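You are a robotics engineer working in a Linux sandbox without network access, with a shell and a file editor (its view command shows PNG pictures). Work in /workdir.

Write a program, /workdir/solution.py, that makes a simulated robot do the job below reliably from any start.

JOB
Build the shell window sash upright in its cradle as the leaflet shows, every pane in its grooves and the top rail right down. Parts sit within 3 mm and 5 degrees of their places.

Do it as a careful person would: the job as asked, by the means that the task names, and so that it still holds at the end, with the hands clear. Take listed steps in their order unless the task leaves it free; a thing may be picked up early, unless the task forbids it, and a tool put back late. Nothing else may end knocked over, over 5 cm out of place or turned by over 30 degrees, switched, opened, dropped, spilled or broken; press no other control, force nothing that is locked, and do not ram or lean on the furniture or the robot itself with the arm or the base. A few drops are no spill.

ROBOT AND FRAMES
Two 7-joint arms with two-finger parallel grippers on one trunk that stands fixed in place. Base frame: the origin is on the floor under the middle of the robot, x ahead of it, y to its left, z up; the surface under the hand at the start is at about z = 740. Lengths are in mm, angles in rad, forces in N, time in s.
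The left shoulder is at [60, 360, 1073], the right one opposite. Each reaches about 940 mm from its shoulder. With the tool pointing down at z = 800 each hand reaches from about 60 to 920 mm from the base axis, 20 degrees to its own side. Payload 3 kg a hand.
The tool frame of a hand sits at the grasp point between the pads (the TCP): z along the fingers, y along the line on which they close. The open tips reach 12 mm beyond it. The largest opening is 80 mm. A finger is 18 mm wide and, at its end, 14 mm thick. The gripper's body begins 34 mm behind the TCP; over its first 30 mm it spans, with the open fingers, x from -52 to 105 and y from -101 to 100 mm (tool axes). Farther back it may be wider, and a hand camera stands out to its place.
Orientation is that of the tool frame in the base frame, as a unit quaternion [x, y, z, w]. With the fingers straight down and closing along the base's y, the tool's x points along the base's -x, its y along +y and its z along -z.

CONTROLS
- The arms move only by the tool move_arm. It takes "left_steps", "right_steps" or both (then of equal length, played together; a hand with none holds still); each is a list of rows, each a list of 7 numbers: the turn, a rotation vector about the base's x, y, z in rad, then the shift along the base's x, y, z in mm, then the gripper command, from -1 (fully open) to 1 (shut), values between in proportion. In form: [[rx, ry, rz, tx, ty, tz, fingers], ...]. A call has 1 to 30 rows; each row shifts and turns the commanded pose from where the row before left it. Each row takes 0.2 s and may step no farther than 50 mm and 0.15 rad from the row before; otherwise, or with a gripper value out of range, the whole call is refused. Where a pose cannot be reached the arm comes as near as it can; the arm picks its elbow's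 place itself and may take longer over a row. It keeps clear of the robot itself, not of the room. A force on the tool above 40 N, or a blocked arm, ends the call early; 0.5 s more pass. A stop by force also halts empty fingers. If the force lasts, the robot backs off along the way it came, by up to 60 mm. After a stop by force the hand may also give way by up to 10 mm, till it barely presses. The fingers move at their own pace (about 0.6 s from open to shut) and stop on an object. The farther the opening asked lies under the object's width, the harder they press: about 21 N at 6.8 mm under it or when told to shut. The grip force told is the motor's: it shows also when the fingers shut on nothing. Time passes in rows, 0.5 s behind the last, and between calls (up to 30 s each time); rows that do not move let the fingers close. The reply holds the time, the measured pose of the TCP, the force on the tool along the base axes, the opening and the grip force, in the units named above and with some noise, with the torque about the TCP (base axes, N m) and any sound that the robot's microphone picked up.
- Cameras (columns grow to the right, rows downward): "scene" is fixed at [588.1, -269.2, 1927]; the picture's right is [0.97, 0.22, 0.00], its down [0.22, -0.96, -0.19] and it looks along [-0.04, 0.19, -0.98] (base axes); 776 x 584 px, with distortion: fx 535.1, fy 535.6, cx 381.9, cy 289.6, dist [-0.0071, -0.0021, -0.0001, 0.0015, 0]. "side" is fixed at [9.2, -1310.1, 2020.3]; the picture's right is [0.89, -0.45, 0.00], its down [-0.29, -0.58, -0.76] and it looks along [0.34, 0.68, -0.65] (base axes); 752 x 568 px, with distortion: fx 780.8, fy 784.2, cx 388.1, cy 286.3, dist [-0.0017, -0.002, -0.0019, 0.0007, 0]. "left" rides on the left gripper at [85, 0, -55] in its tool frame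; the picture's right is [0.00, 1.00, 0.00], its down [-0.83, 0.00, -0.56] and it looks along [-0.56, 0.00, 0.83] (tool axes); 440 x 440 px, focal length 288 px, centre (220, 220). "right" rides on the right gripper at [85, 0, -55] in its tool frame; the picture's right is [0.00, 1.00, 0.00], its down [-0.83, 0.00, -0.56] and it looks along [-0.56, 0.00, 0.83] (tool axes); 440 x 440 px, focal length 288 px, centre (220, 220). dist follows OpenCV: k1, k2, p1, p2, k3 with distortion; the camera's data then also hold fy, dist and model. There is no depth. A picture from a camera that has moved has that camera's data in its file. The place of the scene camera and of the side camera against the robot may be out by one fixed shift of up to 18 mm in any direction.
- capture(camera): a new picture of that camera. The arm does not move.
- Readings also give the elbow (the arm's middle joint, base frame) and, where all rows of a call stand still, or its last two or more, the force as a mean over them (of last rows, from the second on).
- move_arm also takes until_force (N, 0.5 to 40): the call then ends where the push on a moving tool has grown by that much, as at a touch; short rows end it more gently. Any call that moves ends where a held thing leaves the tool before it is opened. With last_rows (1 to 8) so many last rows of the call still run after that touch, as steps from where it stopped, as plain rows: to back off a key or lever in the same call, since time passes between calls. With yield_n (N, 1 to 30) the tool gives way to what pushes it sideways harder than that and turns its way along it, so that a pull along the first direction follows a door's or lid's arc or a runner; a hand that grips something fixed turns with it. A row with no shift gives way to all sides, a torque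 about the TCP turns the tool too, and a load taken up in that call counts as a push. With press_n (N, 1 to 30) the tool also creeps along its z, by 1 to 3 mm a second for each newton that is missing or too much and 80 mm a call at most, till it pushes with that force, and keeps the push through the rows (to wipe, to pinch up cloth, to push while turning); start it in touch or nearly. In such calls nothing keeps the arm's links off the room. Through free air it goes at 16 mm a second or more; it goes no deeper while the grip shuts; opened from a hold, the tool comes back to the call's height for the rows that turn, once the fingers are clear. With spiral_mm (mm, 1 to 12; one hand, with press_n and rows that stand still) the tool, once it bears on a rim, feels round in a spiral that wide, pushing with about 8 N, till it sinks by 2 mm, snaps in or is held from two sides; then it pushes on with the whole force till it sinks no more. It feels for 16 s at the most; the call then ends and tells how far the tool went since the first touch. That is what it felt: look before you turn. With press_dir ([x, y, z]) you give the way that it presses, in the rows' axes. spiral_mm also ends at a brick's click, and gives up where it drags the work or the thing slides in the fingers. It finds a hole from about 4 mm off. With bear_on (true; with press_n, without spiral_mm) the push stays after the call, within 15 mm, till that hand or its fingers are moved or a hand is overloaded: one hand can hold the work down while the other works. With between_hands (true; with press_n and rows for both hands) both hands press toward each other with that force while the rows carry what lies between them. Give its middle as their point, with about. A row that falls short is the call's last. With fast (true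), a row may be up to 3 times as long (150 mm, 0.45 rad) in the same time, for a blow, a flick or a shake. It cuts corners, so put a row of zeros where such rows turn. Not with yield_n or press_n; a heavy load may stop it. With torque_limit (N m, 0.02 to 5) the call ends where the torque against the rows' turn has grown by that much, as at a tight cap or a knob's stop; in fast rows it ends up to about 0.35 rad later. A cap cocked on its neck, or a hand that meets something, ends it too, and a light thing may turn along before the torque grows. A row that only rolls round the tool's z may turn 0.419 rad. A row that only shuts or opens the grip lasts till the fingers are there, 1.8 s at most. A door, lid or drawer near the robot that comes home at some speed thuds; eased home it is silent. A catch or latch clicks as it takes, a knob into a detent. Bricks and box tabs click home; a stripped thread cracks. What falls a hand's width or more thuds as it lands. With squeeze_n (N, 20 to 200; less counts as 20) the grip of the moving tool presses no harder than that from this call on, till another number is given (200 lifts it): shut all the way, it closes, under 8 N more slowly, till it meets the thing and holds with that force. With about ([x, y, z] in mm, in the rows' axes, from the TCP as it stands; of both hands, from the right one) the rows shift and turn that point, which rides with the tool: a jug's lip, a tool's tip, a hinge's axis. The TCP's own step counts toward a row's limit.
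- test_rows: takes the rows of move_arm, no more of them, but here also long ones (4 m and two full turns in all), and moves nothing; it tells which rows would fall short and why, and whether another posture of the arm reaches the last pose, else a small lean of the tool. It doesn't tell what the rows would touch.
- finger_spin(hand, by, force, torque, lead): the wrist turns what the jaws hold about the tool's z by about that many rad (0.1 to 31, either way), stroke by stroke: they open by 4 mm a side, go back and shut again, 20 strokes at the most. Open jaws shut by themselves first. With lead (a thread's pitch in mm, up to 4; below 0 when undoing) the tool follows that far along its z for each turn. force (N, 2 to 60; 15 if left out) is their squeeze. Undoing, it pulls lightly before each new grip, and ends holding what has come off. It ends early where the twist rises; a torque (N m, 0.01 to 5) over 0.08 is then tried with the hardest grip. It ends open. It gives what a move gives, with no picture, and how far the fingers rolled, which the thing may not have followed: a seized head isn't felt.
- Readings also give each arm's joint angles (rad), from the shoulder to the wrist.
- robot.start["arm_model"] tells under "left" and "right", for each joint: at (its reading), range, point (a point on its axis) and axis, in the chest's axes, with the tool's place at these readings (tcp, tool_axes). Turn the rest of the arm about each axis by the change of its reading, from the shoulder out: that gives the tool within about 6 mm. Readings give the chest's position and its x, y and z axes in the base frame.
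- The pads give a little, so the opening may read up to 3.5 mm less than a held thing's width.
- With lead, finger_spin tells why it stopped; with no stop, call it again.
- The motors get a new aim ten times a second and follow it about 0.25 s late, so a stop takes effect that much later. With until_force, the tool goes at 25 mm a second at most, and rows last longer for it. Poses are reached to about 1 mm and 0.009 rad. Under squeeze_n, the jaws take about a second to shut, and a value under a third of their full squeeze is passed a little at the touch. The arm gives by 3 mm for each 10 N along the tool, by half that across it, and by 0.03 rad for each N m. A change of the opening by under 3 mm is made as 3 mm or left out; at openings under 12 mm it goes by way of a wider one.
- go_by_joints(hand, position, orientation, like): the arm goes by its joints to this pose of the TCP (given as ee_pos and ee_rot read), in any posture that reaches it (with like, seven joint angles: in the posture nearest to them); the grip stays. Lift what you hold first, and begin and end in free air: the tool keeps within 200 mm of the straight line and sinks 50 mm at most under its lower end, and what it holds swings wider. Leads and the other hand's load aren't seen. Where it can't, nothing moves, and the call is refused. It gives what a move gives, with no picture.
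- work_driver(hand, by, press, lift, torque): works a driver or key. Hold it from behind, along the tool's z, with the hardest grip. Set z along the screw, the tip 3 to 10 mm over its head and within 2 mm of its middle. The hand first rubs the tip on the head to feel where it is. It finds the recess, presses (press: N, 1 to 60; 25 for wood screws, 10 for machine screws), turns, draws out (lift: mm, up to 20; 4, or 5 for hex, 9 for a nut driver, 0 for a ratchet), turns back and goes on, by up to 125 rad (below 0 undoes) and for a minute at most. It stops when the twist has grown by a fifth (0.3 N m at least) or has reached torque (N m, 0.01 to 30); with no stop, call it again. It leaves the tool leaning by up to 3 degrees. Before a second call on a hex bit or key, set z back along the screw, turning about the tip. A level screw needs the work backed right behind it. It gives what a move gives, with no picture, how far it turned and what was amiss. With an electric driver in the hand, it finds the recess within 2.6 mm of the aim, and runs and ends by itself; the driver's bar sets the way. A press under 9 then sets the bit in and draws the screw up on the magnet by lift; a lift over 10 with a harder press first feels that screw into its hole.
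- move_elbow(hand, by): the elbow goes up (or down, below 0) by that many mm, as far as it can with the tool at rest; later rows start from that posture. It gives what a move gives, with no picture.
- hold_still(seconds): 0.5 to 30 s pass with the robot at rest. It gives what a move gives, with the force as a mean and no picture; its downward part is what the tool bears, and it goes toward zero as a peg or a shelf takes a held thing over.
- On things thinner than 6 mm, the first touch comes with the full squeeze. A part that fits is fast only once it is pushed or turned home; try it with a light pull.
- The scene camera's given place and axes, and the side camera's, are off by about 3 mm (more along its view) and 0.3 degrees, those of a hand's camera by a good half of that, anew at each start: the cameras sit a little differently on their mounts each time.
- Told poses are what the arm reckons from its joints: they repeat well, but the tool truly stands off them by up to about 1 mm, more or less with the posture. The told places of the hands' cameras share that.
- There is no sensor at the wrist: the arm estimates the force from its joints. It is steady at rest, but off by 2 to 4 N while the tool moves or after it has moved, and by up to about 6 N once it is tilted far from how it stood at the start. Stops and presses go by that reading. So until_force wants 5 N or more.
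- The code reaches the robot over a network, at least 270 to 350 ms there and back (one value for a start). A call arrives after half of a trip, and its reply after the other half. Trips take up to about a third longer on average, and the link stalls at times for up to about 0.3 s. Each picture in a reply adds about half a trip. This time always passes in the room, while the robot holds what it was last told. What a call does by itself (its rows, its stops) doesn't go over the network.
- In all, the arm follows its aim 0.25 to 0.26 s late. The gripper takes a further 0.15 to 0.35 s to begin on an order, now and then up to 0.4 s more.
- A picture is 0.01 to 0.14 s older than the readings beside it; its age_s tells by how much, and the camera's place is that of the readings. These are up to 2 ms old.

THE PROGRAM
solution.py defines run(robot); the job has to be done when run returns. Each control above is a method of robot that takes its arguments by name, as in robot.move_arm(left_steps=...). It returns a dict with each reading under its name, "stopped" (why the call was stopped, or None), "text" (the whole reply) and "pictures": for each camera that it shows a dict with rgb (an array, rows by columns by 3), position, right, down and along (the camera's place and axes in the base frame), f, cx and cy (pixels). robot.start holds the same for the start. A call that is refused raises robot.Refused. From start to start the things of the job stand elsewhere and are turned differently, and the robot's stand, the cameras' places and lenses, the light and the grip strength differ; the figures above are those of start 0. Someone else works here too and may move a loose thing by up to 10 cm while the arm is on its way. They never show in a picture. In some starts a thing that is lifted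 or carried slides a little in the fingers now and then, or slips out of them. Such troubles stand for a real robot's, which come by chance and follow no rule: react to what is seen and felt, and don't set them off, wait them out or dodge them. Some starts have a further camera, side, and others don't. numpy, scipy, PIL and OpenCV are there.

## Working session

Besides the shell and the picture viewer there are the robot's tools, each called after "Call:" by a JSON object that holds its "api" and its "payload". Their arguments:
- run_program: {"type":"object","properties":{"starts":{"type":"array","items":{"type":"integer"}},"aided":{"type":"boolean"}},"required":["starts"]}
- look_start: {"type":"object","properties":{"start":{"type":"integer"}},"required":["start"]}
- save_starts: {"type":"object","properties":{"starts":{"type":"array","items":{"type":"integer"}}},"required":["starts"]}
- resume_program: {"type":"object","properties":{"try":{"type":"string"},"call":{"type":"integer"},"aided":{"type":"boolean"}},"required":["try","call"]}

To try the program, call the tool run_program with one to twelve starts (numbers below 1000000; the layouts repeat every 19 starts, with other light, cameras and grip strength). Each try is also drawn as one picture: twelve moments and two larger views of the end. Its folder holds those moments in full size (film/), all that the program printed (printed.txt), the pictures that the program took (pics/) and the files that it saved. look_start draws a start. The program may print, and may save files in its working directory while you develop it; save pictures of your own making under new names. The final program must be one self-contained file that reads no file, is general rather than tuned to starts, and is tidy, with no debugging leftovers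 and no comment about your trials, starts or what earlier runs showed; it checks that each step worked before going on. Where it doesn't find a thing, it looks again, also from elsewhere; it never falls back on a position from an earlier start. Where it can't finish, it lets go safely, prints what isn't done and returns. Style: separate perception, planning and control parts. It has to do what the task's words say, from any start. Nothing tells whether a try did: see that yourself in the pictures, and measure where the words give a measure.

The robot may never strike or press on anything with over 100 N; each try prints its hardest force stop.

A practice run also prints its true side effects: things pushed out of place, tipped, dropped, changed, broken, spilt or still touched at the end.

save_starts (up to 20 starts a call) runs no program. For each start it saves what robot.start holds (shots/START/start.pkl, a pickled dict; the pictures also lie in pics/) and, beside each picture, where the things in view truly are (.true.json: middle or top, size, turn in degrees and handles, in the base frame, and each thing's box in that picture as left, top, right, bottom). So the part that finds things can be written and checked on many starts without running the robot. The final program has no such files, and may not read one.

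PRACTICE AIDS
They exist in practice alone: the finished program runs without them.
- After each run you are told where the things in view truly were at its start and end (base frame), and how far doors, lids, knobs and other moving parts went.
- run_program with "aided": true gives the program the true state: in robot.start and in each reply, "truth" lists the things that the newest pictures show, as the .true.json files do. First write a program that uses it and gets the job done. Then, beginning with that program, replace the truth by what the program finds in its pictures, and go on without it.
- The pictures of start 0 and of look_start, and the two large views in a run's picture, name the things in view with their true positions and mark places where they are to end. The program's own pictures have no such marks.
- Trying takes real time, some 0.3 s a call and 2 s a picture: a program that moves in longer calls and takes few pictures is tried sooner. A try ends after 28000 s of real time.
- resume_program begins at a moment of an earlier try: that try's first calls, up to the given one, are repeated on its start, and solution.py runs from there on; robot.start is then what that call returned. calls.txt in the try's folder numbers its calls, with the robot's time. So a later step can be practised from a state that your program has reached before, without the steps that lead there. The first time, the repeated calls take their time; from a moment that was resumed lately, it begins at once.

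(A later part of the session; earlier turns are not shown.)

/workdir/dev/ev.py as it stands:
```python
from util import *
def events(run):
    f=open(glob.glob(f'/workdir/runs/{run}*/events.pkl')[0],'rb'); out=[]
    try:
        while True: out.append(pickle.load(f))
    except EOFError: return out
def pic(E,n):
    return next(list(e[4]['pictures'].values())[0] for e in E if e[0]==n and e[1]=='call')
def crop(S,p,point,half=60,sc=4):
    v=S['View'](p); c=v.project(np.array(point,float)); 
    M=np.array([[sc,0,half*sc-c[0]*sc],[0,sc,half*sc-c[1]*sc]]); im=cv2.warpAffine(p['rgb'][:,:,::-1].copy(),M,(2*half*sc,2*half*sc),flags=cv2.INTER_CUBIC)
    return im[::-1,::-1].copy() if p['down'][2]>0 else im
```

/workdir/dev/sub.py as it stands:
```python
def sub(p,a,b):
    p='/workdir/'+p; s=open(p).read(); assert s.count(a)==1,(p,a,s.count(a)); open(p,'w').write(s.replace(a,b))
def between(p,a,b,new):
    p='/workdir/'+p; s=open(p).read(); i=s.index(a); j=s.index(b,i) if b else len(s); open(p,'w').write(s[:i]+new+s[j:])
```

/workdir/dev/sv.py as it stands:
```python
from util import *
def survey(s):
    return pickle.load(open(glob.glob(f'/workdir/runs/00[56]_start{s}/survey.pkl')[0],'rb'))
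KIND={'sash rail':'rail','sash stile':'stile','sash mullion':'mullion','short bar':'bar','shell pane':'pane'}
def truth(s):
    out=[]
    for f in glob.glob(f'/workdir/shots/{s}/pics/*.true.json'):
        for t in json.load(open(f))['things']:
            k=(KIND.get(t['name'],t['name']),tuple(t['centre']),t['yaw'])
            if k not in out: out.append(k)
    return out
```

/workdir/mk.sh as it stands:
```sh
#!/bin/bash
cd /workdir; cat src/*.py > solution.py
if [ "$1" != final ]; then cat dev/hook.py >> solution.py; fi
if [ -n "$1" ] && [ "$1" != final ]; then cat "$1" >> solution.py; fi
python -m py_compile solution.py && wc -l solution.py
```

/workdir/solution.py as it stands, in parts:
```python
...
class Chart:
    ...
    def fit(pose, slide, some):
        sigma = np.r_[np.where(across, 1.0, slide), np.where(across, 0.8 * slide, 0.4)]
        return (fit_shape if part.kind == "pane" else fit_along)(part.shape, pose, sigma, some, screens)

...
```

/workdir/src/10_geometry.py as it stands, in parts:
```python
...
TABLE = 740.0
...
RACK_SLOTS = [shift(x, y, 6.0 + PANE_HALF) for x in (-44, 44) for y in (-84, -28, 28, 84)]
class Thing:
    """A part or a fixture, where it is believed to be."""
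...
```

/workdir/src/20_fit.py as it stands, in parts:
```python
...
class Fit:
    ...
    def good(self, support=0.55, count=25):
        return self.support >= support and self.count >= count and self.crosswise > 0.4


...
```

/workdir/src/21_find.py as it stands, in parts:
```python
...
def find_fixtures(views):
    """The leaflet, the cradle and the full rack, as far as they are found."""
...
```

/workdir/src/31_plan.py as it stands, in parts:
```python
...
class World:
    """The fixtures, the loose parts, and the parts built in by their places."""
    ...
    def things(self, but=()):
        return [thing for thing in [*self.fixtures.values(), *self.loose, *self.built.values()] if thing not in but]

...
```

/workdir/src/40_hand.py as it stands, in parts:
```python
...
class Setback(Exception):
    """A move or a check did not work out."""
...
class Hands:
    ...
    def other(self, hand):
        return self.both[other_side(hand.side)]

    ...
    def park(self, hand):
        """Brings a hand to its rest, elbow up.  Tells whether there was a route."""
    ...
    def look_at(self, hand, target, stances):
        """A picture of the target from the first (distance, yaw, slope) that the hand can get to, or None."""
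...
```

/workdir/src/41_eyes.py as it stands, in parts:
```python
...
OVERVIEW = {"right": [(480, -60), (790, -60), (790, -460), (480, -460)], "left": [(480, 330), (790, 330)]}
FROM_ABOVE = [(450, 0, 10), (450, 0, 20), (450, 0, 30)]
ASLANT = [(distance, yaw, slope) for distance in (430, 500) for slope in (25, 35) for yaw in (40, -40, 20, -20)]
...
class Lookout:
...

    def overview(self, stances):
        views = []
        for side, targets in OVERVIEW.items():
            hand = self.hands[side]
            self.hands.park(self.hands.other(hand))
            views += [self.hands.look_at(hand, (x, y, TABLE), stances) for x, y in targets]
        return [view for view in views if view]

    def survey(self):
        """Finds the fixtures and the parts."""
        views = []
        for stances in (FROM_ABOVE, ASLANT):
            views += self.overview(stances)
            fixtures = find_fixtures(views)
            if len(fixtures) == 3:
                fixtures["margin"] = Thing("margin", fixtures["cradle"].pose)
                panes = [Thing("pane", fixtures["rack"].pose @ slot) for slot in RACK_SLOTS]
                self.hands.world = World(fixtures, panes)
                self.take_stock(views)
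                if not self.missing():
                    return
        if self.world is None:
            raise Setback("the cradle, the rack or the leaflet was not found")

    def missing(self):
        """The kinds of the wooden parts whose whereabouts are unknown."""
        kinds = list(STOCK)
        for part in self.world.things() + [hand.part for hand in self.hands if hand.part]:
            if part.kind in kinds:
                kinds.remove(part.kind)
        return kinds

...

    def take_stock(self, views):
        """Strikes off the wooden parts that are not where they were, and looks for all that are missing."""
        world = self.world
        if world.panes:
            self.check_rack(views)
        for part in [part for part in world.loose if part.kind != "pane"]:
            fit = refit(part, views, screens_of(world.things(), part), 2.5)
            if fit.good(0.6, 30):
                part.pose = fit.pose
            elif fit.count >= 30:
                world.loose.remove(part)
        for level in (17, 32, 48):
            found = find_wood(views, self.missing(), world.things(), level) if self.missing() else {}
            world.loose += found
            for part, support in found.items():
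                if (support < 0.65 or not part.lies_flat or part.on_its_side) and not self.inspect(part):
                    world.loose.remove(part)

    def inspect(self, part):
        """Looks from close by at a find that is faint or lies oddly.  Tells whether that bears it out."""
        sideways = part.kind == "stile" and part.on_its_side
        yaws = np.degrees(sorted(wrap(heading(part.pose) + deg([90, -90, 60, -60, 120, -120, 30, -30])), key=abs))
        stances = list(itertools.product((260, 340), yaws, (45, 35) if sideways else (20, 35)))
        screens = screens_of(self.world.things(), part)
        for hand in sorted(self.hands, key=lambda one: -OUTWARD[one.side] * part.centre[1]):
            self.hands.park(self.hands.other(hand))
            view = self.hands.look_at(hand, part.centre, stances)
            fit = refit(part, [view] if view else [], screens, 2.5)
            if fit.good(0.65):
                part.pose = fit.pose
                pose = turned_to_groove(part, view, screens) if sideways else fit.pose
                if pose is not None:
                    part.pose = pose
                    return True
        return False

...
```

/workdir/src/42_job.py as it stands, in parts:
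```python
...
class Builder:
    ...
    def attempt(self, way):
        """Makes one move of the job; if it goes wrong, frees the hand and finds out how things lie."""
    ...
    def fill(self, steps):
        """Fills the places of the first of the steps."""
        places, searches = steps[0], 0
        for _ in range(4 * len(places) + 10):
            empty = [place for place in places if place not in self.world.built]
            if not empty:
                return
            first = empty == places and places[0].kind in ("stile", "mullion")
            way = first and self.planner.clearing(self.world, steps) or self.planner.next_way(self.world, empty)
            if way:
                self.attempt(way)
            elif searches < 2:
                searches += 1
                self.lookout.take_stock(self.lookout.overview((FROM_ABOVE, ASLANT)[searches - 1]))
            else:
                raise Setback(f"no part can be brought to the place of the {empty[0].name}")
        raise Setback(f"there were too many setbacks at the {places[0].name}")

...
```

```bash
cd /workdir; grep -h "fit \(look_closer\|find_again\|approach\)" runs/0{09,10}*/log.txt | awk '{print $4,$5}' | sort | uniq -c; grep -h " fit " runs/010*/log.txt | awk '{print $4,$5}' | sort | uniq -c; for k in bar mullion stile rail; do echo $k; grep -h "fit \(look_closer\|find_again\|approach\) $k" runs/0{09,10}*/log.txt | awk '{print $7}' | sort | head -12 | tr '\n' ' '; echo; done
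```

```text
     88 look_closer bar
     61 look_closer mullion
    105 look_closer pane
     30 look_closer rail
     40 look_closer stile
    457 align_view sash
     16 camera_mount sash
    165 fit pane
    388 fit_along bar
    182 fit_along mullion
    309 fit_along rail
     81 fit_along stile
     44 height_by_edges bar
     24 height_by_edges mullion
     14 height_by_edges rail
     16 height_by_edges stile
     87 look_closer pane
     44 take_stock rack
bar
0.00/0 0.00/0 0.00/0 0.00/0 0.00/0 0.00/0 0.00/0 0.00/0 0.00/0 0.00/0 0.00/0 0.00/0 
mullion
0.00/0 0.00/0 0.00/0 0.00/0 0.00/0 0.00/0 0.00/0 0.00/0 0.00/0 0.00/0 0.00/0 0.03/430 
stile
0.00/0 0.00/0 0.00/0 0.00/0 0.34/261 0.78/95 0.83/30 0.85/20 0.94/262 0.94/62 0.95/268 0.95/269 
rail
0.00/0 0.00/0 0.00/0 0.00/0 0.00/0 0.00/0 0.00/0 0.00/0 0.83/583 0.84/550 0.94/18 0.96/542 
```

```bash
cd /workdir; grep -h "look_closer bar" runs/009*/log.txt | head -5; grep -h -B1 -A1 "feel 9" runs/010_start41/log.txt | head -40 | cut -c1-150; cat dev/replay.py
```

```text
[40 t88]  fit look_closer bar v1 0.88/92 [-0.4 -0.1 -0. ] [ 0. -0. -0.] 
[40 t88]  fit look_closer bar v1 0.98/54 [-0.2 -0.3 -0. ] [ 0.  -0.  -0.5] 
[40 t88]  fit look_closer bar v1 0.00/0 [0. 0. 0.] [0. 0. 0.] 
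[40 t88]  fit look_closer bar v1 0.00/0 [0. 0. 0.] [0. 0. 0.] 
[95 t247]  fit look_closer bar v1 0.99/87 [ 0.4 -0.1  0. ] [ 0.  -0.  -0.4] 
[18 t57]  fit fit_along rail v1 1.00/556 [ 0.8 -0.1  0.1] [-0.   0.   0.1] 
[20 t62]  feel 9 [ 0.3 -0.1 -0.1] [0.1 0.1 0.2] F [-1.0, 0.3, 1.3]
[21 t63]  fingers 26.0 44.7
--
[31 t84]  fit fit_along rail v1 1.00/549 [ 0.5 -0.2  0.6] [-0.  -0.   0.2] 
[33 t88]  feel 9 [ 0.2 -0.2  0.1] [-0.1 -0.1  0. ] F [-0.4, 0.3, 1.2]
[34 t90]  fingers 25.5 44.8
--
[46 t131]  fit fit_along rail v1 0.99/556 [ 0.2 -0.6  0.4] [0.  0.  0.1] 
[48 t135]  feel 9 [-0.3  0.5  0.4] [ 0.2 -0.1  0.1] F [1.2, -0.3, 1.2]
[49 t137]  fingers 25.5 45.1
--
[56 t156]  fit fit_along stile v1 1.00/467 [0.9 0.4 0.2] [-0.  0.  0.] 
[58 t160]  feel 9 [-0.3 -0.6  0.7] [0.  0.1 0.1] F [-2.9, -0.4, 0.4]
[59 t162]  fingers 26.0 45.4
--
[73 t204]  fit fit_along stile v1 1.00/450 [ 0.6 -0.1 -0.1] [-0.   0.   0.1] 
[75 t209]  feel 9 [-0.1 -0.2  0.2] [-0.1 -0.1  0.1] F [-0.9, 1.4, 1.4]
[76 t211]  fingers 26.0 44.4
--
[83 t229]  fit fit_along stile v1 1.00/457 [0.2 0.8 0.4] [-0.  -0.   0.2] 
[85 t233]  feel 9 [-0.7 -0.5  0.1] [-0.3 -0.   0. ] F [-2.2, -0.7, 0.2]
[86 t235]  fingers 26.0 45.2
--
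[98 t270]  fit fit_along mullion v1 1.00/433 [0.7 0.4 0.1] [ 0.  -0.   0.1] 
[100 t274]  feel 9 [-0.  -0.   0.4] [ 0.   0.1 -0.2] F [-3.2, 0.5, -0.7]
[101 t276]  fingers 19.5 44.5
--
[117 t334]  fit fit_along mullion v1 0.99/432 [0.7 0.3 0.4] [ 0.  -0.   0.1] 
[119 t338]  feel 9 [0.4 0.4 0.6] [ 0.1 -0.1 -0.2] F [-3.0, -1.0, -0.9]
[120 t340]  fingers 19.5 44.9
--
[132 t373]  fit fit_along mullion v1 0.99/425 [-0.2 -0.7  0.2] [ 0. -0.  0.] 
[134 t378]  feel 9 [ 0.6  0.2 -0.1] [ 0.1 -0.  -0. ] F [-4.0, -0.6, -2.0]
[135 t379]  fingers 19.5 45.1
--
[147 t412]  fit look_closer pane v1 0.88/49 [ 1.  -0.3  0. ] [-0.1  1.5  0. ] 
[149 t416]  feel 9 [-0.   0.3  0.2] [ 0.  -0.2 -0.2] F [1.8, 0.8, 1.3]
[150 t418]  fingers 0.7 44.9
--
"""replay.py RUN...: reruns a run's own solution.py on its recorded replies, and saves the arguments of its perception calls."""
from ev import *
import os,builtins
def record(run):
    E=events(run); d=glob.glob(f'/workdir/runs/{run}*')[0]
    src=open(d+'/solution.py').read().split('# ---- development logging')[0]; ns={'print':lambda *a:0}; exec(compile(src,'old','exec'),ns)
    calls=[e for e in E if e[1]=='call']; pos=[0]; N=[0]; out=[]
    class End(BaseException): pass
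    class R:
        start=E[0][2]
        class Refused(Exception): pass
        def __getattr__(s,name):
            def call(**k):
                if pos[0]>=len(calls): raise End
                e=calls[pos[0]]
                if e[0]!=N[0]+1: N[0]+=1; raise R.Refused('x')
                pos[0]+=1; N[0]=e[0]
                if e[2]!=name: print('diverged at',e[0],e[2],name); raise End
                return e[4]
            return call
    vi=ns['View'].__init__
    def init(s,*a,**k): vi(s,*a,**k); s.n=N[0]
    ns['View'].__init__=init
    def enc(x):
        if isinstance(x,ns['View']): return ('V',x.n,x.pose.copy(),x.tool.copy(),enc(x.screens))
        if isinstance(x,ns['Thing']): return ('T',x.kind,x.pose.copy(),id(x))
        if isinstance(x,ns['Shape']):
            k=next((k for k,v in ns['SHAPES'].items() if v is x),None); return ('S',k,None if k else x.solids)
        if isinstance(x,ns['Fit']): return (x.pose,x.support,x.count)
        if isinstance(x,(list,tuple)): return [enc(y) for y in x]
        return x
    for name in[n for n in('look_closer','refit','fit_held','height_above','find_wood') if n in ns]:
        def w(f,name):
            def g(*a):
                A=enc(a); r=f(*a); out.append((N[0],name,A,enc(r))); return r
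            return g
        ns[name]=w(ns[name],name)
    tr=ns['Hands'].travel
    def travel(s,h,*stops):
        try: return tr(s,h,*stops)
        except ns['Setback'] as e:
            o=s.other(h)
            if 'route' in str(e): out.append((N[0],'route',enc([h.side,h.joints,h.aim,list(stops),s.world.things(),s.world.wall,s.world.lane,o.pose,o.joints,h.bodies(),h.parked,o.parked]),None))
            raise
    ns['Hands'].travel=travel
    try: ns['run'](R())
    except End: pass
    pickle.dump(out,open(d+'/cases.pkl','wb')); print(run,len(out),N[0],len(calls))
def cases(S,run,name):
    E=events(run); P={e[0]:list(e[4]['pictures'].values())[0] for e in E if e[1]=='call' and e[2]=='capture'}; del E
    import functools
    base=functools.lru_cache(12)(lambda n:S['View'](P[n]))
    for n,nm,A,r in pickle.load(open(glob.glob(f'/workdir/runs/{run}*')[0]+'/cases.pkl','rb')):
        if nm!=name: continue
        T={}
        def dec(x):
            if isinstance(x,tuple) and isinstance(x[0],str):
                if x[0]=='V':
                    import copy; v=copy.copy(base(x[1])); v.n,v.pose,v.tool,v.screens=x[1],x[2],x[3],dec(x[4]); return v
                if x[0]=='T': return T.setdefault(x[3],S['Thing'](x[1],x[2]))
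                if x[0]=='S': return S['SHAPES'][x[1]] if x[1] else S['Shape'](x[2])
            return [dec(y) for y in x] if isinstance(x,list) else x
        yield n,dec(A),dec(r) if nm=='find_wood' else r
if __name__=='__main__':
    for r in sys.argv[1:]: record(r)
```

```bash
cd /workdir/dev; cat > e.py <<'E'
from sub import *
p='src/41_eyes.py'
between(p,'    def overview(self','    def missing(self','''    def overview(self, stances):
        views = []
        for side, targets in OVERVIEW.items():
            hand = self.hands[side]
            self.hands.park(self.hands.other(hand))
            views += [self.hands.look_at(hand, (x, y, TABLE), stances) for x, y in targets]
        return [view for view in views if view]

    def survey(self):
        """Finds the fixtures and the parts."""
        views = []
        for stances in (FROM_ABOVE, ASLANT):
            views += self.overview(stances)
            fixtures = find_fixtures(views)
            if len(fixtures) == 3:
                fixtures["margin"] = Thing("margin", fixtures["cradle"].pose)
                panes = [Thing("pane", fixtures["rack"].pose @ slot) for slot in RACK_SLOTS]
                self.hands.world = World(fixtures, panes)
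                self.take_stock(views, stances is ASLANT)
                if not self.missing():
                    return
        if self.world is None:
            raise Setback("the cradle, the rack or the leaflet was not found")

''')
sub(p,'''    def take_stock(self, views):
        """Strikes off the wooden parts that are not where they were, and looks for all that are missing."""''','''    def take_stock(self, views, heaped=False):
        """Strikes off the wooden parts that are not where they were, and looks for all that are missing:
        on the table and, if they may be heaped, on top of other things."""''')
sub(p,"for level in (17, 32, 48):","for level in (17, 32, 48) if heaped else (17,):")
sub(p,"support < 0.65 or","support < 0.75 or")
sub(p,"if fit.good(0.65):","if fit.good(0.75):")
sub(p,'''                views += self.overview(stances)
                self.take_stock(views)
''','''                views += self.overview(stances)
                self.take_stock(views, stances is ASLANT)
''')
p='src/42_job.py'
sub(p,'''                searches += 1
                self.lookout.take_stock(self.lookout.overview((FROM_ABOVE, ASLANT)[searches - 1]))
''','''                searches += 1
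                views += self.lookout.overview((FROM_ABOVE, ASLANT)[searches - 1])
                self.lookout.take_stock(views, searches == 2)
''')
sub(p,'''            if way:
                self.attempt(way)
            elif''','''            if way:
                views = []
                self.attempt(way)
            elif''')
sub(p,"places, searches = steps[0], 0","places, searches, views = steps[0], 0, []")
E
python e.py; (OMP_NUM_THREADS=1 python p1.py b 0 1 2 3 4 5 6 7 8 9 > o0.txt 2>&1 & OMP_NUM_THREADS=1 python p1.py b 10 11 12 13 14 15 16 17 18 > o1.txt 2>&1; wait); cat o0.txt o1.txt | cut -c1-250
```

```text
0 22s/13 >rail[337. 175.]:r0c6 >mullion[ 372. -350.]:r20c11 >bar[442.   0.]:l10c3
1 12s/1 >rail[388.  86.]:l0c0 DRAGmullion[ 798. -102.]:r15c0 >mullion[ 563. -299.]:r0c8 >bar[493.  51.]:l20c7 >bar[493.  51.]:r0c4
2 10s/2 >rail[338. -36.]:l0c9 >bar[443.  -1.]:r0c0 >bar[ 408. -106.]:l10c6 >mullion[ 513. -351.]:r10c2 >bar[443.  -1.]:l10c7
3 11s/2 >rail[338.  85.]:r0c9 >stile[ 513. -300.]:r0c2 >bar[443.  50.]:r10c9 >bar[443.  50.]:l10c3
4 9s/1 >rail[388. -36.]:l0c2 >bar[493. -71.]:l0c0 >bar[493.  -1.]:l10c2 >bar[493.  -1.]:r20c12
5 30s/11 >rail[338.  95.]:r0c9 >mullion[ 478. -535.]:r0c0 DRAGbar[ 849. -402.]:r33c0 >stile[ 373. -430.]:r10c5 >mullion[ 513. -500.]:r10c6 >bar[ 443. -150.]:r10c3 >bar[ 443. -150.]:r0c6
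6 10s/3 >rail[ 373. -100.]:r0c3 >bar[ 443. -100.]:l10c6 >stile[ 443. -450.]:r10c6 >bar[ 443. -100.]:r20c5 >bar[ 443. -100.]:r10c6
7 22s/3 >rail[458. -67.]:r0c9 >bar[388. -67.]:r20c8 >bar[388.  73.]:l20c10 >stile[ 528. -417.]:r0c0 >mullion[ 563. -452.]:r0c0 >bar[388. -67.]:r10c6!R0 >bar[388.   3.]:l10c9
8 13s/2 >rail[ 409. -135.]:l0c2 >bar[ 339. -135.]:r0c5 >bar[339.   5.]:l0c1 >mullion[ 479. -345.]:r30c16 >stile[ 409. -485.]:r20c11 >bar[ 339. -135.]:l0c0
9 11s/2 >rail[423.  50.]:l0c9 >bar[493.  50.]:l0c3 >stile[ 563. -300.]:r0c4 >bar[493.  50.]:l30c8 >bar[493.  50.]:l10c3
10 23s/6 >rail[457. -65.]:l0c0 >bar[387. -65.]:r20c9 >stile[ 527. -415.]:r0c4 >mullion[ 562. -450.]:r0c4 >bar[387. -65.]:r20c5 >bar[387.   5.]:r10c6
11 17s/5 >rail[337.  54.]:r0c3 >bar[ 442. -121.]:l20c8 >stile[ 477. -436.]:r0c5 >bar[442. -51.]:r10c9 >bar[442. -51.]:l10c9
12 12s/2 >rail[492.  50.]:l0c9 >bar[422.  50.]:r0c5 >bar[387. 155.]:r10c3 >bar[422.  50.]:l0c7
13 12s/7 >rail[338. 224.]:r0c10 >stile[ 513. -301.]:r0c2 >bar[443.  49.]:r10c6
14 16s/7 >rail[423. -50.]:l0c9 >bar[493. -50.]:r0c4 DRAGmullion[ 853. -407.]:r15c0 >stile[ 493. -400.]:r0c0 >mullion[ 563. -400.]:r0c0 >mullion[ 563. -400.]:r0c3 >bar[493. -50.]:l20c5 >bar[493. -50.]:l10c8
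15 13s/2 >bar[422.  -0.]:r0c4 >bar[ 457. -105.]:r10c3 DRAGmullion[ 882. -386.]:r15c0 >stile[ 562. -350.]:r0c2 >mullion[ 562. -350.]:r10c6 >bar[422.  -0.]:r10c5
16 12s/3 >rail[ 422. -100.]:r0c9 DRAGbar[ 847. -396.]:r15c0 >bar[ 492. -100.]:r0c0 >stile[ 527. -415.]:r0c0 >bar[ 492. -100.]:l0c2
17 15s/6 >rail[388. 245.]:r0c9 >bar[493.  70.]:r10c6 >stile[ 528. -385.]:r0c0 >bar[493.   0.]:l10c6
18 11s/1 >rail[409.  35.]:l0c6 >stile[ 514. -350.]:r0c3 >mullion[ 514. -350.]:r0c0 >bar[339. -35.]:l20c5 >bar[339. -35.]:r10c6 >bar[339. -35.]:l10c8
```

```bash
cd /workdir; ./mk.sh
```

```text
2102 solution.py
```

Call:
{"api": "run_program", "payload": {"starts": [49,50,51,52,53,54,55,56,57,67]}}

```text
start 49: the program ran to its end; ended at 1090 s after 422 calls; force stops 0; side effects: none; picture: runs/011_start49/film.png
truly, at the start (base frame, mm): sash rail middle [499.0, -13.0, 754.0], turned -86.0 degrees; sash rail middle [678.0, -63.0, 754.0], turned -98.0 degrees; sash stile middle [509.0, -390.0, 753.0], turned -94.0 degrees; sash mullion middle [613.0, -390.0, 748.0], turned -90.0 degrees; sash mullion middle [765.0, -476.0, 748.0], turned -58.0 degrees; sash mullion middle [365.0, -293.0, 748.0], turned -107.0 degrees; sash stile middle [568.0, -354.0, 753.0], turned -86.0 degrees; shell pane middle [526.0, 342.0, 779.0], turned -93.0 degrees; shell pane middle [520.0, 254.0, 779.0], turned -93.0 degrees; shell pane middle [582.0, 339.0, 779.0], turned -93.0 degrees; shell pane middle [576.0, 251.0, 779.0], turned -93.0 degrees; shell pane middle [638.0, 335.0, 779.0], turned -93.0 degrees; shell pane middle [632.0, 248.0, 779.0], turned -93.0 degrees; shell pane middle [693.0, 332.0, 779.0], turned -93.0 degrees; shell pane middle [688.0, 244.0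, 779.0], turned -93.0 degrees; short bar middle [780.0, 165.0, 747.0], turned -109.0 degrees
truly, at the end (base frame, mm): sash rail middle [582.0, -50.0, 930.0], turned -90.0 degrees; sash rail middle [583.0, -51.0, 769.0], turned -90.0 degrees; sash stile middle [583.0, 107.0, 850.0], turned -90.0 degrees; sash mullion middle [583.0, -127.0, 849.0], turned 5.0 degrees; sash mullion middle [583.0, -51.0, 849.0], turned -90.0 degrees; sash mullion middle [583.0, 25.0, 849.0], turned -93.0 degrees; sash stile middle [583.0, -208.0, 849.0], turned -88.0 degrees; shell pane middle [582.0, -12.0, 812.0], turned -90.0 degrees; shell pane middle [583.0, 64.0, 812.0], turned -90.0 degrees; shell pane middle [582.0, -165.0, 812.0], turned -90.0 degrees; shell pane middle [583.0, -88.0, 812.0], turned -90.0 degrees; shell pane middle [583.0, -13.0, 885.0], turned -90.0 degrees; shell pane middle [583.0, 64.0, 885.0], turned -90.0 degrees; shell pane middle [583.0, -164.0, 885.0], turned -90.0 degrees; shell pane middle [583.0, -89.0, 885.0], turned -90.0 degrees; short bar middle [583.0, -88.0, 849.0], turned -90.0 degrees
the fingers met something on the way down at a bar
the fingers met something on the way down at a bar
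the fingers met something on the way down at a bar
the fingers met something on the way down at a bar
The sash is built.

start 50: the program ran to its end; ended at 1099 s after 409 calls; force stops 0; side effects: none; picture: runs/011_start50/film.png
truly, at the start (base frame, mm): sash rail middle [509.0, 93.0, 754.0], turned -90.0 degrees; sash rail middle [710.0, 62.0, 754.0], turned -84.0 degrees; sash stile middle [488.0, -324.0, 753.0], turned -106.0 degrees; sash mullion middle [667.0, -305.0, 748.0], turned -93.0 degrees; sash mullion middle [725.0, -364.0, 748.0], turned 84.0 degrees; sash mullion middle [783.0, -290.0, 748.0], turned -90.0 degrees; sash stile middle [589.0, -335.0, 753.0], turned -88.0 degrees; shell pane middle [644.0, 412.0, 779.0], turned -63.0 degrees; shell pane middle [684.0, 334.0, 779.0], turned -63.0 degrees; shell pane middle [694.0, 438.0, 779.0], turned -63.0 degrees; shell pane middle [734.0, 360.0, 779.0], turned -63.0 degrees; shell pane middle [743.0, 464.0, 779.0], turned -63.0 degrees; shell pane middle [784.0, 386.0, 779.0], turned -63.0 degrees; shell pane middle [793.0, 490.0, 779.0], turned -63.0 degrees; shell pane middle [833.0, 412.0, 779.0], turned -63.0 degrees; short bar middle [822.0, 182.0, 747.0], turned -59.0 degrees
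truly, at the end (base frame, mm): sash rail middle [633.0, 50.0, 769.0], turned -90.0 degrees; sash rail middle [633.0, 50.0, 930.0], turned -90.0 degrees; sash stile middle [633.0, 207.0, 850.0], turned -90.0 degrees; sash mullion middle [633.0, 126.0, 849.0], turned 94.0 degrees; sash mullion middle [633.0, 50.0, 850.0], turned -89.0 degrees; sash mullion middle [633.0, -26.0, 849.0], turned -12.0 degrees; sash stile middle [633.0, -107.0, 850.0], turned -90.0 degrees; shell pane middle [633.0, 165.0, 812.0], turned -90.0 degrees; shell pane middle [633.0, 88.0, 812.0], turned -89.0 degrees; shell pane middle [633.0, 12.0, 812.0], turned -90.0 degrees; shell pane middle [632.0, -64.0, 812.0], turned -90.0 degrees; shell pane middle [632.0, 164.0, 885.0], turned -90.0 degrees; shell pane middle [632.0, 89.0, 885.0], turned -90.0 degrees; shell pane middle [633.0, 12.0, 885.0], turned -91.0 degrees; shell pane middle [633.0, -64.0, 885.0], turned -91.0 degrees; short bar middle [633.0, -64.0, 849.0], turned -90.0 degrees
the fingers closed amiss at a bar
the mullion slipped out of the right hand
the mullion slipped out of the right hand
The sash is built.

start 51: the program ran to its end; ended at 910 s after 350 calls; force stops 0; side effects: none; picture: runs/011_start51/film.png
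truly, at the start (base frame, mm): sash rail middle [516.0, 67.0, 754.0], turned -92.0 degrees; sash rail middle [678.0, 66.0, 754.0], turned -95.0 degrees; sash stile middle [553.0, -345.0, 753.0], turned 117.0 degrees; sash mullion middle [358.0, -340.0, 748.0], turned 51.0 degrees; sash mullion middle [658.0, -296.0, 748.0], turned -79.0 degrees; sash mullion middle [734.0, -239.0, 748.0], turned -83.0 degrees; sash stile middle [852.0, -297.0, 753.0], turned -47.0 degrees; shell pane middle [476.0, 435.0, 779.0], turned -66.0 degrees; shell pane middle [511.0, 355.0, 779.0], turned -66.0 degrees; shell pane middle [527.0, 458.0, 779.0], turned -66.0 degrees; shell pane middle [563.0, 378.0, 779.0], turned -66.0 degrees; shell pane middle [578.0, 481.0, 779.0], turned -66.0 degrees; shell pane middle [614.0, 400.0, 779.0], turned -66.0 degrees; shell pane middle [629.0, 503.0, 779.0], turned -66.0 degrees; shell pane middle [665.0, 423.0, 779.0], turned -66.0 degrees; short bar middle [759.0, 294.0, 747.0], turned -69.0 degrees
truly, at the end (base frame, mm): sash rail middle [583.0, 50.0, 930.0], turned -90.0 degrees; sash rail middle [583.0, 50.0, 769.0], turned -90.0 degrees; sash stile middle [583.0, 207.0, 849.0], turned 82.0 degrees; sash mullion middle [583.0, 126.0, 849.0], turned -94.0 degrees; sash mullion middle [583.0, 50.0, 849.0], turned 90.0 degrees; sash mullion middle [583.0, -26.0, 849.0], turned 99.0 degrees; sash stile middle [583.0, -107.0, 849.0], turned 93.0 degrees; shell pane middle [583.0, 164.0, 812.0], turned -90.0 degrees; shell pane middle [583.0, 88.0, 812.0], turned -89.0 degrees; shell pane middle [583.0, 12.0, 812.0], turned -90.0 degrees; shell pane middle [583.0, -64.0, 812.0], turned -90.0 degrees; shell pane middle [584.0,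 164.0, 885.0], turned -90.0 degrees; shell pane middle [584.0, 88.0, 885.0], turned -90.0 degrees; shell pane middle [582.0, 12.0, 885.0], turned -90.0 degrees; shell pane middle [582.0, -64.0, 885.0], turned -90.0 degrees; short bar middle [583.0, 88.0, 849.0], turned -90.0 degrees
The sash is built.

start 52: the program ran to its end; ended at 1165 s after 446 calls; force stops 0; side effects: none; picture: runs/011_start52/film.png
truly, at the start (base frame, mm): sash rail middle [557.0, -63.0, 754.0], turned -95.0 degrees; sash rail middle [738.0, -83.0, 754.0], turned -91.0 degrees; sash stile middle [725.0, -436.0, 753.0], turned 87.0 degrees; sash mullion middle [867.0, -369.0, 748.0], turned 80.0 degrees; sash mullion middle [360.0, -237.0, 748.0], turned -90.0 degrees; sash mullion middle [800.0, -343.0, 748.0], turned -85.0 degrees; sash stile middle [534.0, -499.0, 753.0], turned 119.0 degrees; shell pane middle [556.0, 395.0, 779.0], turned -116.0 degrees; shell pane middle [517.0, 316.0, 779.0], turned -116.0 degrees; shell pane middle [607.0, 370.0, 779.0], turned -116.0 degrees; shell pane middle [567.0, 291.0, 779.0], turned -116.0 degrees; shell pane middle [657.0, 345.0, 779.0], turned -116.0 degrees; shell pane middle [618.0, 266.0, 779.0], turned -116.0 degrees; shell pane middle [707.0, 320.0, 779.0], turned -116.0 degrees; shell pane middle [668.0, 242.0, 779.0], turned -116.0 degrees; short bar middle [866.0, 264.0, 747.0], turned -140.0 degrees
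truly, at the end (base frame, mm): sash rail middle [633.0, -50.0, 930.0], turned -90.0 degrees; sash rail middle [633.0, -50.0, 769.0], turned -90.0 degrees; sash stile middle [633.0, -207.0, 849.0], turned -18.0 degrees; sash mullion middle [633.0, -126.0, 850.0], turned -79.0 degrees; sash mullion middle [633.0, 26.0, 849.0], turned 4.0 degrees; sash mullion middle [633.0, -50.0, 850.0], turned 114.0 degrees; sash stile middle [633.0, 107.0, 850.0], turned -87.0 degrees; shell pane middle [633.0, -12.0, 812.0], turned 90.0 degrees; shell pane middle [634.0, 64.0, 812.0], turned 90.0 degrees; shell pane middle [633.0, -164.0, 812.0], turned -90.0 degrees; shell pane middle [633.0, -88.0, 812.0], turned 90.0 degrees; shell pane middle [633.0, -12.0, 885.0], turned 90.0 degrees; shell pane middle [633.0, 64.0, 885.0], turned 90.0 degrees; shell pane middle [632.0, -164.0, 885.0], turned -90.0 degrees; shell pane middle [634.0, -88.0, 885.0], turned 90.0 degrees; short bar middle [632.0, -164.0, 849.0], turned -90.0 degrees
The sash is built.

start 53: the program ran to its end; ended at 974 s after 370 calls; force stops 1, the hardest at 40 N; side effects: none; picture: runs/011_start53/film.png
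truly, at the start (base frame, mm): sash rail middle [490.0, 89.0, 754.0], turned 110.0 degrees; sash rail middle [724.0, 41.0, 754.0], turned -89.0 degrees; sash stile middle [578.0, -394.0, 753.0], turned 71.0 degrees; sash mullion middle [394.0, -258.0, 748.0], turned 104.0 degrees; sash mullion middle [689.0, -429.0, 748.0], turned -105.0 degrees; sash mullion middle [910.0, -358.0, 748.0], turned -36.0 degrees; sash stile middle [643.0, -245.0, 753.0], turned 170.0 degrees; shell pane middle [508.0, 433.0, 779.0], turned -94.0 degrees; shell pane middle [501.0, 345.0, 779.0], turned -94.0 degrees; shell pane middle [564.0, 429.0, 779.0], turned -94.0 degrees; shell pane middle [557.0, 341.0, 779.0], turned -94.0 degrees; shell pane middle [619.0, 425.0, 779.0], turned -94.0 degrees; shell pane middle [613.0, 337.0, 779.0], turned -94.0 degrees; shell pane middle [675.0, 421.0, 779.0], turned -94.0 degrees; shell pane middle [669.0, 333.0, 779.0], turned -94.0 degrees; short bar middle [826.0, 227.0, 747.0], turned -37.0 degrees
truly, at the end (base frame, mm): sash rail middle [633.0, 0.0, 930.0], turned 90.0 degrees; sash rail middle [633.0, 0.0, 769.0], turned -90.0 degrees; sash stile middle [633.0, 157.0, 849.0], turned -89.0 degrees; sash mullion middle [633.0, 76.0, 849.0], turned 79.0 degrees; sash mullion middle [633.0, 0.0, 849.0], turned -89.0 degrees; sash mullion middle [633.0, -76.0, 849.0], turned 171.0 degrees; sash stile middle [633.0, -157.0, 849.0], turned 21.0 degrees; shell pane middle [633.0, 38.0, 812.0], turned -91.0 degrees; shell pane middle [634.0, 114.0, 812.0], turned -90.0 degrees; shell pane middle [633.0, -114.0, 812.0], turned -90.0 degrees; shell pane middle [634.0, -39.0, 812.0], turned -90.0 degrees; shell pane middle [633.0,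 38.0, 885.0], turned -90.0 degrees; shell pane middle [633.0, 115.0, 885.0], turned -90.0 degrees; shell pane middle [633.0, -114.0, 885.0], turned -90.0 degrees; shell pane middle [633.0, -38.0, 885.0], turned -90.0 degrees; short bar middle [633.0, -38.0, 849.0], turned -90.0 degrees
The sash is built.

start 54: the program ran to its end; ended at 949 s after 358 calls; force stops 0; side effects: none; picture: runs/011_start54/film.png
truly, at the start (base frame, mm): sash rail middle [500.0, -131.0, 754.0], turned -68.0 degrees; sash rail middle [700.0, -127.0, 754.0], turned -89.0 degrees; sash stile middle [497.0, -509.0, 753.0], turned -55.0 degrees; sash mullion middle [676.0, -485.0, 748.0], turned -87.0 degrees; sash mullion middle [723.0, -440.0, 748.0], turned -90.0 degrees; sash mullion middle [793.0, -420.0, 748.0], turned -94.0 degrees; sash stile middle [616.0, -467.0, 753.0], turned -87.0 degrees; shell pane middle [559.0, 318.0, 779.0], turned -121.0 degrees; shell pane middle [513.0, 243.0, 779.0], turned -121.0 degrees; shell pane middle [607.0, 289.0, 779.0], turned -121.0 degrees; shell pane middle [561.0, 214.0, 779.0], turned -121.0 degrees; shell pane middle [655.0, 260.0, 779.0], turned -121.0 degrees; shell pane middle [609.0, 185.0, 779.0], turned -121.0 degrees; shell pane middle [703.0, 231.0, 779.0], turned -121.0 degrees; shell pane middle [657.0, 156.0, 779.0], turned -121.0 degrees; short bar middle [833.0, 252.0, 747.0], turned -115.0 degrees
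truly, at the end (base frame, mm): sash rail middle [633.0, -100.0, 769.0], turned -90.0 degrees; sash rail middle [633.0, -100.0, 930.0], turned -90.0 degrees; sash stile middle [633.0, 57.0, 850.0], turned 90.0 degrees; sash mullion middle [633.0, -100.0, 850.0], turned 90.0 degrees; sash mullion middle [633.0, -176.0, 850.0], turned 88.0 degrees; sash mullion middle [633.0, -24.0, 849.0], turned -97.0 degrees; sash stile middle [633.0, -257.0, 850.0], turned -89.0 degrees; shell pane middle [633.0, -62.0, 812.0], turned 90.0 degrees; shell pane middle [633.0, 14.0, 812.0], turned 90.0 degrees; shell pane middle [633.0, 14.0, 885.0], turned 90.0 degrees; shell pane middle [632.0, -138.0, 812.0], turned 90.0 degrees; shell pane middle [633.0, -62.0, 885.0], turned 90.0 degrees; shell pane middle [634.0, -214.0, 812.0], turned -90.0 degrees; shell pane middle [632.0, -213.0, 885.0], turned -90.0 degrees; shell pane middle [633.0, -137.0, 885.0], turned -90.0 degrees; short bar middle [633.0, -62.0, 849.0], turned -90.0 degrees
The sash is built.

start 55: the program ran to its end; ended at 1013 s after 386 calls; force stops 0; side effects: none; picture: runs/011_start55/film.png
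truly, at the start (base frame, mm): sash rail middle [564.0, 3.0, 754.0], turned -88.0 degrees; sash rail middle [738.0, -71.0, 754.0], turned -87.0 degrees; sash stile middle [534.0, -362.0, 753.0], turned -90.0 degrees; sash mullion middle [688.0, -361.0, 748.0], turned -83.0 degrees; sash mullion middle [926.0, -334.0, 748.0], turned 47.0 degrees; sash mullion middle [605.0, -379.0, 748.0], turned -98.0 degrees; sash stile middle [393.0, -260.0, 753.0], turned 49.0 degrees; shell pane middle [545.0, 347.0, 779.0], turned -92.0 degrees; shell pane middle [542.0, 259.0, 779.0], turned -92.0 degrees; shell pane middle [601.0, 345.0, 779.0], turned -92.0 degrees; shell pane middle [598.0, 257.0, 779.0], turned -92.0 degrees; shell pane middle [657.0, 343.0, 779.0], turned -92.0 degrees; shell pane middle [654.0, 255.0, 779.0], turned -92.0 degrees; shell pane middle [713.0, 341.0, 779.0], turned -92.0 degrees; shell pane middle [710.0, 253.0, 779.0], turned -92.0 degrees; short bar middle [471.0, 170.0, 747.0], turned -130.0 degrees
truly, at the end (base frame, mm): sash rail middle [633.0, 0.0, 930.0], turned -90.0 degrees; sash rail middle [633.0, 0.0, 769.0], turned -90.0 degrees; sash stile middle [633.0, -157.0, 850.0], turned -87.0 degrees; sash mullion middle [633.0, -76.0, 850.0], turned 85.0 degrees; sash mullion middle [633.0, 76.0, 849.0], turned -156.0 degrees; sash mullion middle [633.0, 0.0, 850.0], turned 99.0 degrees; sash stile middle [633.0, 157.0, 850.0], turned -96.0 degrees; shell pane middle [633.0, 38.0, 812.0], turned -90.0 degrees; shell pane middle [633.0, 114.0, 812.0], turned -90.0 degrees; shell pane middle [633.0, -114.0, 812.0], turned -90.0 degrees; shell pane middle [633.0, -37.0, 812.0], turned -89.0 degrees; shell pane middle [632.0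, 38.0, 885.0], turned -90.0 degrees; shell pane middle [634.0, 115.0, 885.0], turned -90.0 degrees; shell pane middle [632.0, -114.0, 885.0], turned -90.0 degrees; shell pane middle [632.0, -38.0, 885.0], turned -90.0 degrees; short bar middle [632.0, 39.0, 849.0], turned -90.0 degrees
the fingers closed amiss at a bar
The sash is built.

start 56: the program ran to its end; ended at 1100 s after 412 calls; force stops 0; side effects: none; picture: runs/011_start56/film.png
truly, at the start (base frame, mm): sash rail middle [491.0, 29.0, 754.0], turned -94.0 degrees; sash rail middle [666.0, -35.0, 754.0], turned -84.0 degrees; sash stile middle [404.0, -454.0, 753.0], turned 31.0 degrees; sash mullion middle [625.0, -351.0, 748.0], turned -92.0 degrees; sash mullion middle [695.0, -329.0, 748.0], turned -76.0 degrees; sash mullion middle [814.0, -379.0, 748.0], turned -80.0 degrees; sash stile middle [527.0, -309.0, 753.0], turned -95.0 degrees; shell pane middle [427.0, 419.0, 779.0], turned -102.0 degrees; shell pane middle [409.0, 333.0, 779.0], turned -102.0 degrees; shell pane middle [482.0, 407.0, 779.0], turned -102.0 degrees; shell pane middle [463.0, 321.0, 779.0], turned -102.0 degrees; shell pane middle [537.0, 395.0, 779.0], turned -102.0 degrees; shell pane middle [518.0, 309.0, 779.0], turned -102.0 degrees; shell pane middle [591.0, 384.0, 779.0], turned -102.0 degrees; shell pane middle [573.0, 298.0, 779.0], turned -102.0 degrees; short bar middle [687.0, 183.0, 747.0], turned 16.0 degrees
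truly, at the end (base frame, mm): sash rail middle [583.0, 0.0, 769.0], turned -90.0 degrees; sash rail middle [583.0, 0.0, 930.0], turned -90.0 degrees; sash stile middle [583.0, -157.0, 849.0], turned 71.0 degrees; sash mullion middle [583.0, 0.0, 849.0], turned -171.0 degrees; sash mullion middle [583.0, 76.0, 849.0], turned -145.0 degrees; sash mullion middle [583.0, -76.0, 849.0], turned -15.0 degrees; sash stile middle [583.0, 157.0, 849.0], turned 34.0 degrees; shell pane middle [582.0, -114.0, 885.0], turned -90.0 degrees; shell pane middle [583.0, 114.0, 812.0], turned -90.0 degrees; shell pane middle [583.0, -38.0, 812.0], turned -90.0 degrees; shell pane middle [583.0, 38.0, 812.0], turned -90.0 degrees; shell pane middle [582.0, 114.0, 885.0], turned 90.0 degrees; shell pane middle [583.0, -115.0, 812.0], turned 90.0 degrees; shell pane middle [582.0, -38.0, 885.0], turned 90.0 degrees; shell pane middle [582.0, 38.0, 885.0], turned 90.0 degrees; short bar middle [582.0, -38.0, 849.0], turned 90.0 degrees
the fingers met something on the way down at a mullion
The sash is built.

start 57: the program ran to its end; ended at 1044 s after 380 calls; force stops 0; side effects: none; picture: runs/011_start57/film.png
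truly, at the start (base frame, mm): sash rail middle [455.0, 10.0, 754.0], turned -87.0 degrees; sash rail middle [663.0, -50.0, 754.0], turned -88.0 degrees; sash stile middle [385.0, -196.0, 753.0], turned 96.0 degrees; sash mullion middle [586.0, -380.0, 748.0], turned -65.0 degrees; sash mullion middle [879.0, -366.0, 748.0], turned 107.0 degrees; sash mullion middle [759.0, -353.0, 748.0], turned -96.0 degrees; sash stile middle [484.0, -345.0, 753.0], turned -79.0 degrees; shell pane middle [415.0, 368.0, 779.0], turned -73.0 degrees; shell pane middle [441.0, 284.0, 779.0], turned -73.0 degrees; shell pane middle [469.0, 384.0, 779.0], turned -73.0 degrees; shell pane middle [494.0, 300.0, 779.0], turned -73.0 degrees; shell pane middle [522.0, 400.0, 779.0], turned -73.0 degrees; shell pane middle [548.0, 316.0, 779.0], turned -73.0 degrees; shell pane middle [576.0, 416.0, 779.0], turned -73.0 degrees; shell pane middle [601.0, 332.0, 779.0], turned -73.0 degrees; short bar middle [774.0, 39.0, 747.0], turned 158.0 degrees
truly, at the end (base frame, mm): sash rail middle [583.0, 0.0, 769.0], turned -90.0 degrees; sash rail middle [583.0, 0.0, 930.0], turned -90.0 degrees; sash stile middle [583.0, 157.0, 850.0], turned -86.0 degrees; sash mullion middle [583.0, 76.0, 849.0], turned 180.0 degrees; sash mullion middle [583.0, -76.0, 850.0], turned -19.0 degrees; sash mullion middle [583.0, 0.0, 850.0], turned 126.0 degrees; sash stile middle [583.0, -157.0, 849.0], turned -149.0 degrees; shell pane middle [582.0, -114.0, 885.0], turned -90.0 degrees; shell pane middle [583.0, 114.0, 812.0], turned -90.0 degrees; shell pane middle [583.0, 38.0, 812.0], turned -90.0 degrees; shell pane middle [583.0, -38.0, 812.0], turned -90.0 degrees; shell pane middle [583.0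, -114.0, 812.0], turned -90.0 degrees; shell pane middle [583.0, 114.0, 885.0], turned -90.0 degrees; shell pane middle [583.0, 38.0, 885.0], turned -90.0 degrees; shell pane middle [582.0, -38.0, 885.0], turned -90.0 degrees; short bar middle [583.0, 38.0, 849.0], turned 90.0 degrees
the fingers met something on the way down at a stile
the mullion slipped out of the right hand
the bar slipped out of the left hand
a bar was not where it had been
The sash is built.

start 67: the program ran to its end; ended at 983 s after 373 calls; force stops 0; side effects: none; picture: runs/011_start67/film.png
truly, at the start (base frame, mm): sash rail middle [522.0, -65.0, 754.0], turned -77.0 degrees; sash rail middle [740.0, -56.0, 754.0], turned -84.0 degrees; sash stile middle [415.0, -345.0, 753.0], turned -81.0 degrees; sash mullion middle [685.0, -411.0, 748.0], turned -88.0 degrees; sash mullion middle [744.0, -415.0, 748.0], turned -92.0 degrees; sash mullion middle [899.0, -355.0, 748.0], turned -5.0 degrees; sash stile middle [559.0, -412.0, 753.0], turned -105.0 degrees; shell pane middle [659.0, 310.0, 779.0], turned -90.0 degrees; shell pane middle [659.0, 222.0, 779.0], turned -90.0 degrees; shell pane middle [715.0, 310.0, 779.0], turned -90.0 degrees; shell pane middle [715.0, 222.0, 779.0], turned -90.0 degrees; shell pane middle [771.0, 310.0, 779.0], turned -90.0 degrees; shell pane middle [771.0, 222.0, 779.0], turned -90.0 degrees; shell pane middle [827.0, 311.0, 779.0], turned -90.0 degrees; shell pane middle [827.0, 223.0, 779.0], turned -90.0 degrees; short bar middle [745.0, -261.0, 747.0], turned -175.0 degrees
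truly, at the end (base frame, mm): sash rail middle [633.0, -100.0, 930.0], turned -90.0 degrees; sash rail middle [633.0, -100.0, 769.0], turned -90.0 degrees; sash stile middle [633.0, -258.0, 849.0], turned 130.0 degrees; sash mullion middle [633.0, -24.0, 849.0], turned -9.0 degrees; sash mullion middle [633.0, -100.0, 849.0], turned 172.0 degrees; sash mullion middle [633.0, -177.0, 849.0], turned -91.0 degrees; sash stile middle [633.0, 57.0, 849.0], turned 69.0 degrees; shell pane middle [633.0, 14.0, 812.0], turned -89.0 degrees; shell pane middle [633.0, -62.0, 812.0], turned -90.0 degrees; shell pane middle [633.0, -138.0, 812.0], turned -90.0 degrees; shell pane middle [633.0, -215.0, 812.0], turned -90.0 degrees; shell pane middle [634.0, 13.0, 885.0], turned -90.0 degrees; shell pane middle [632.0, -63.0, 885.0], turned -90.0 degrees; shell pane middle [634.0, -139.0, 885.0], turned -90.0 degrees; shell pane middle [632.0, -215.0, 885.0], turned -90.0 degrees; short bar middle [633.0, -138.0, 849.0], turned -90.0 degrees
the mullion slipped out of the right hand
The sash is built.
```

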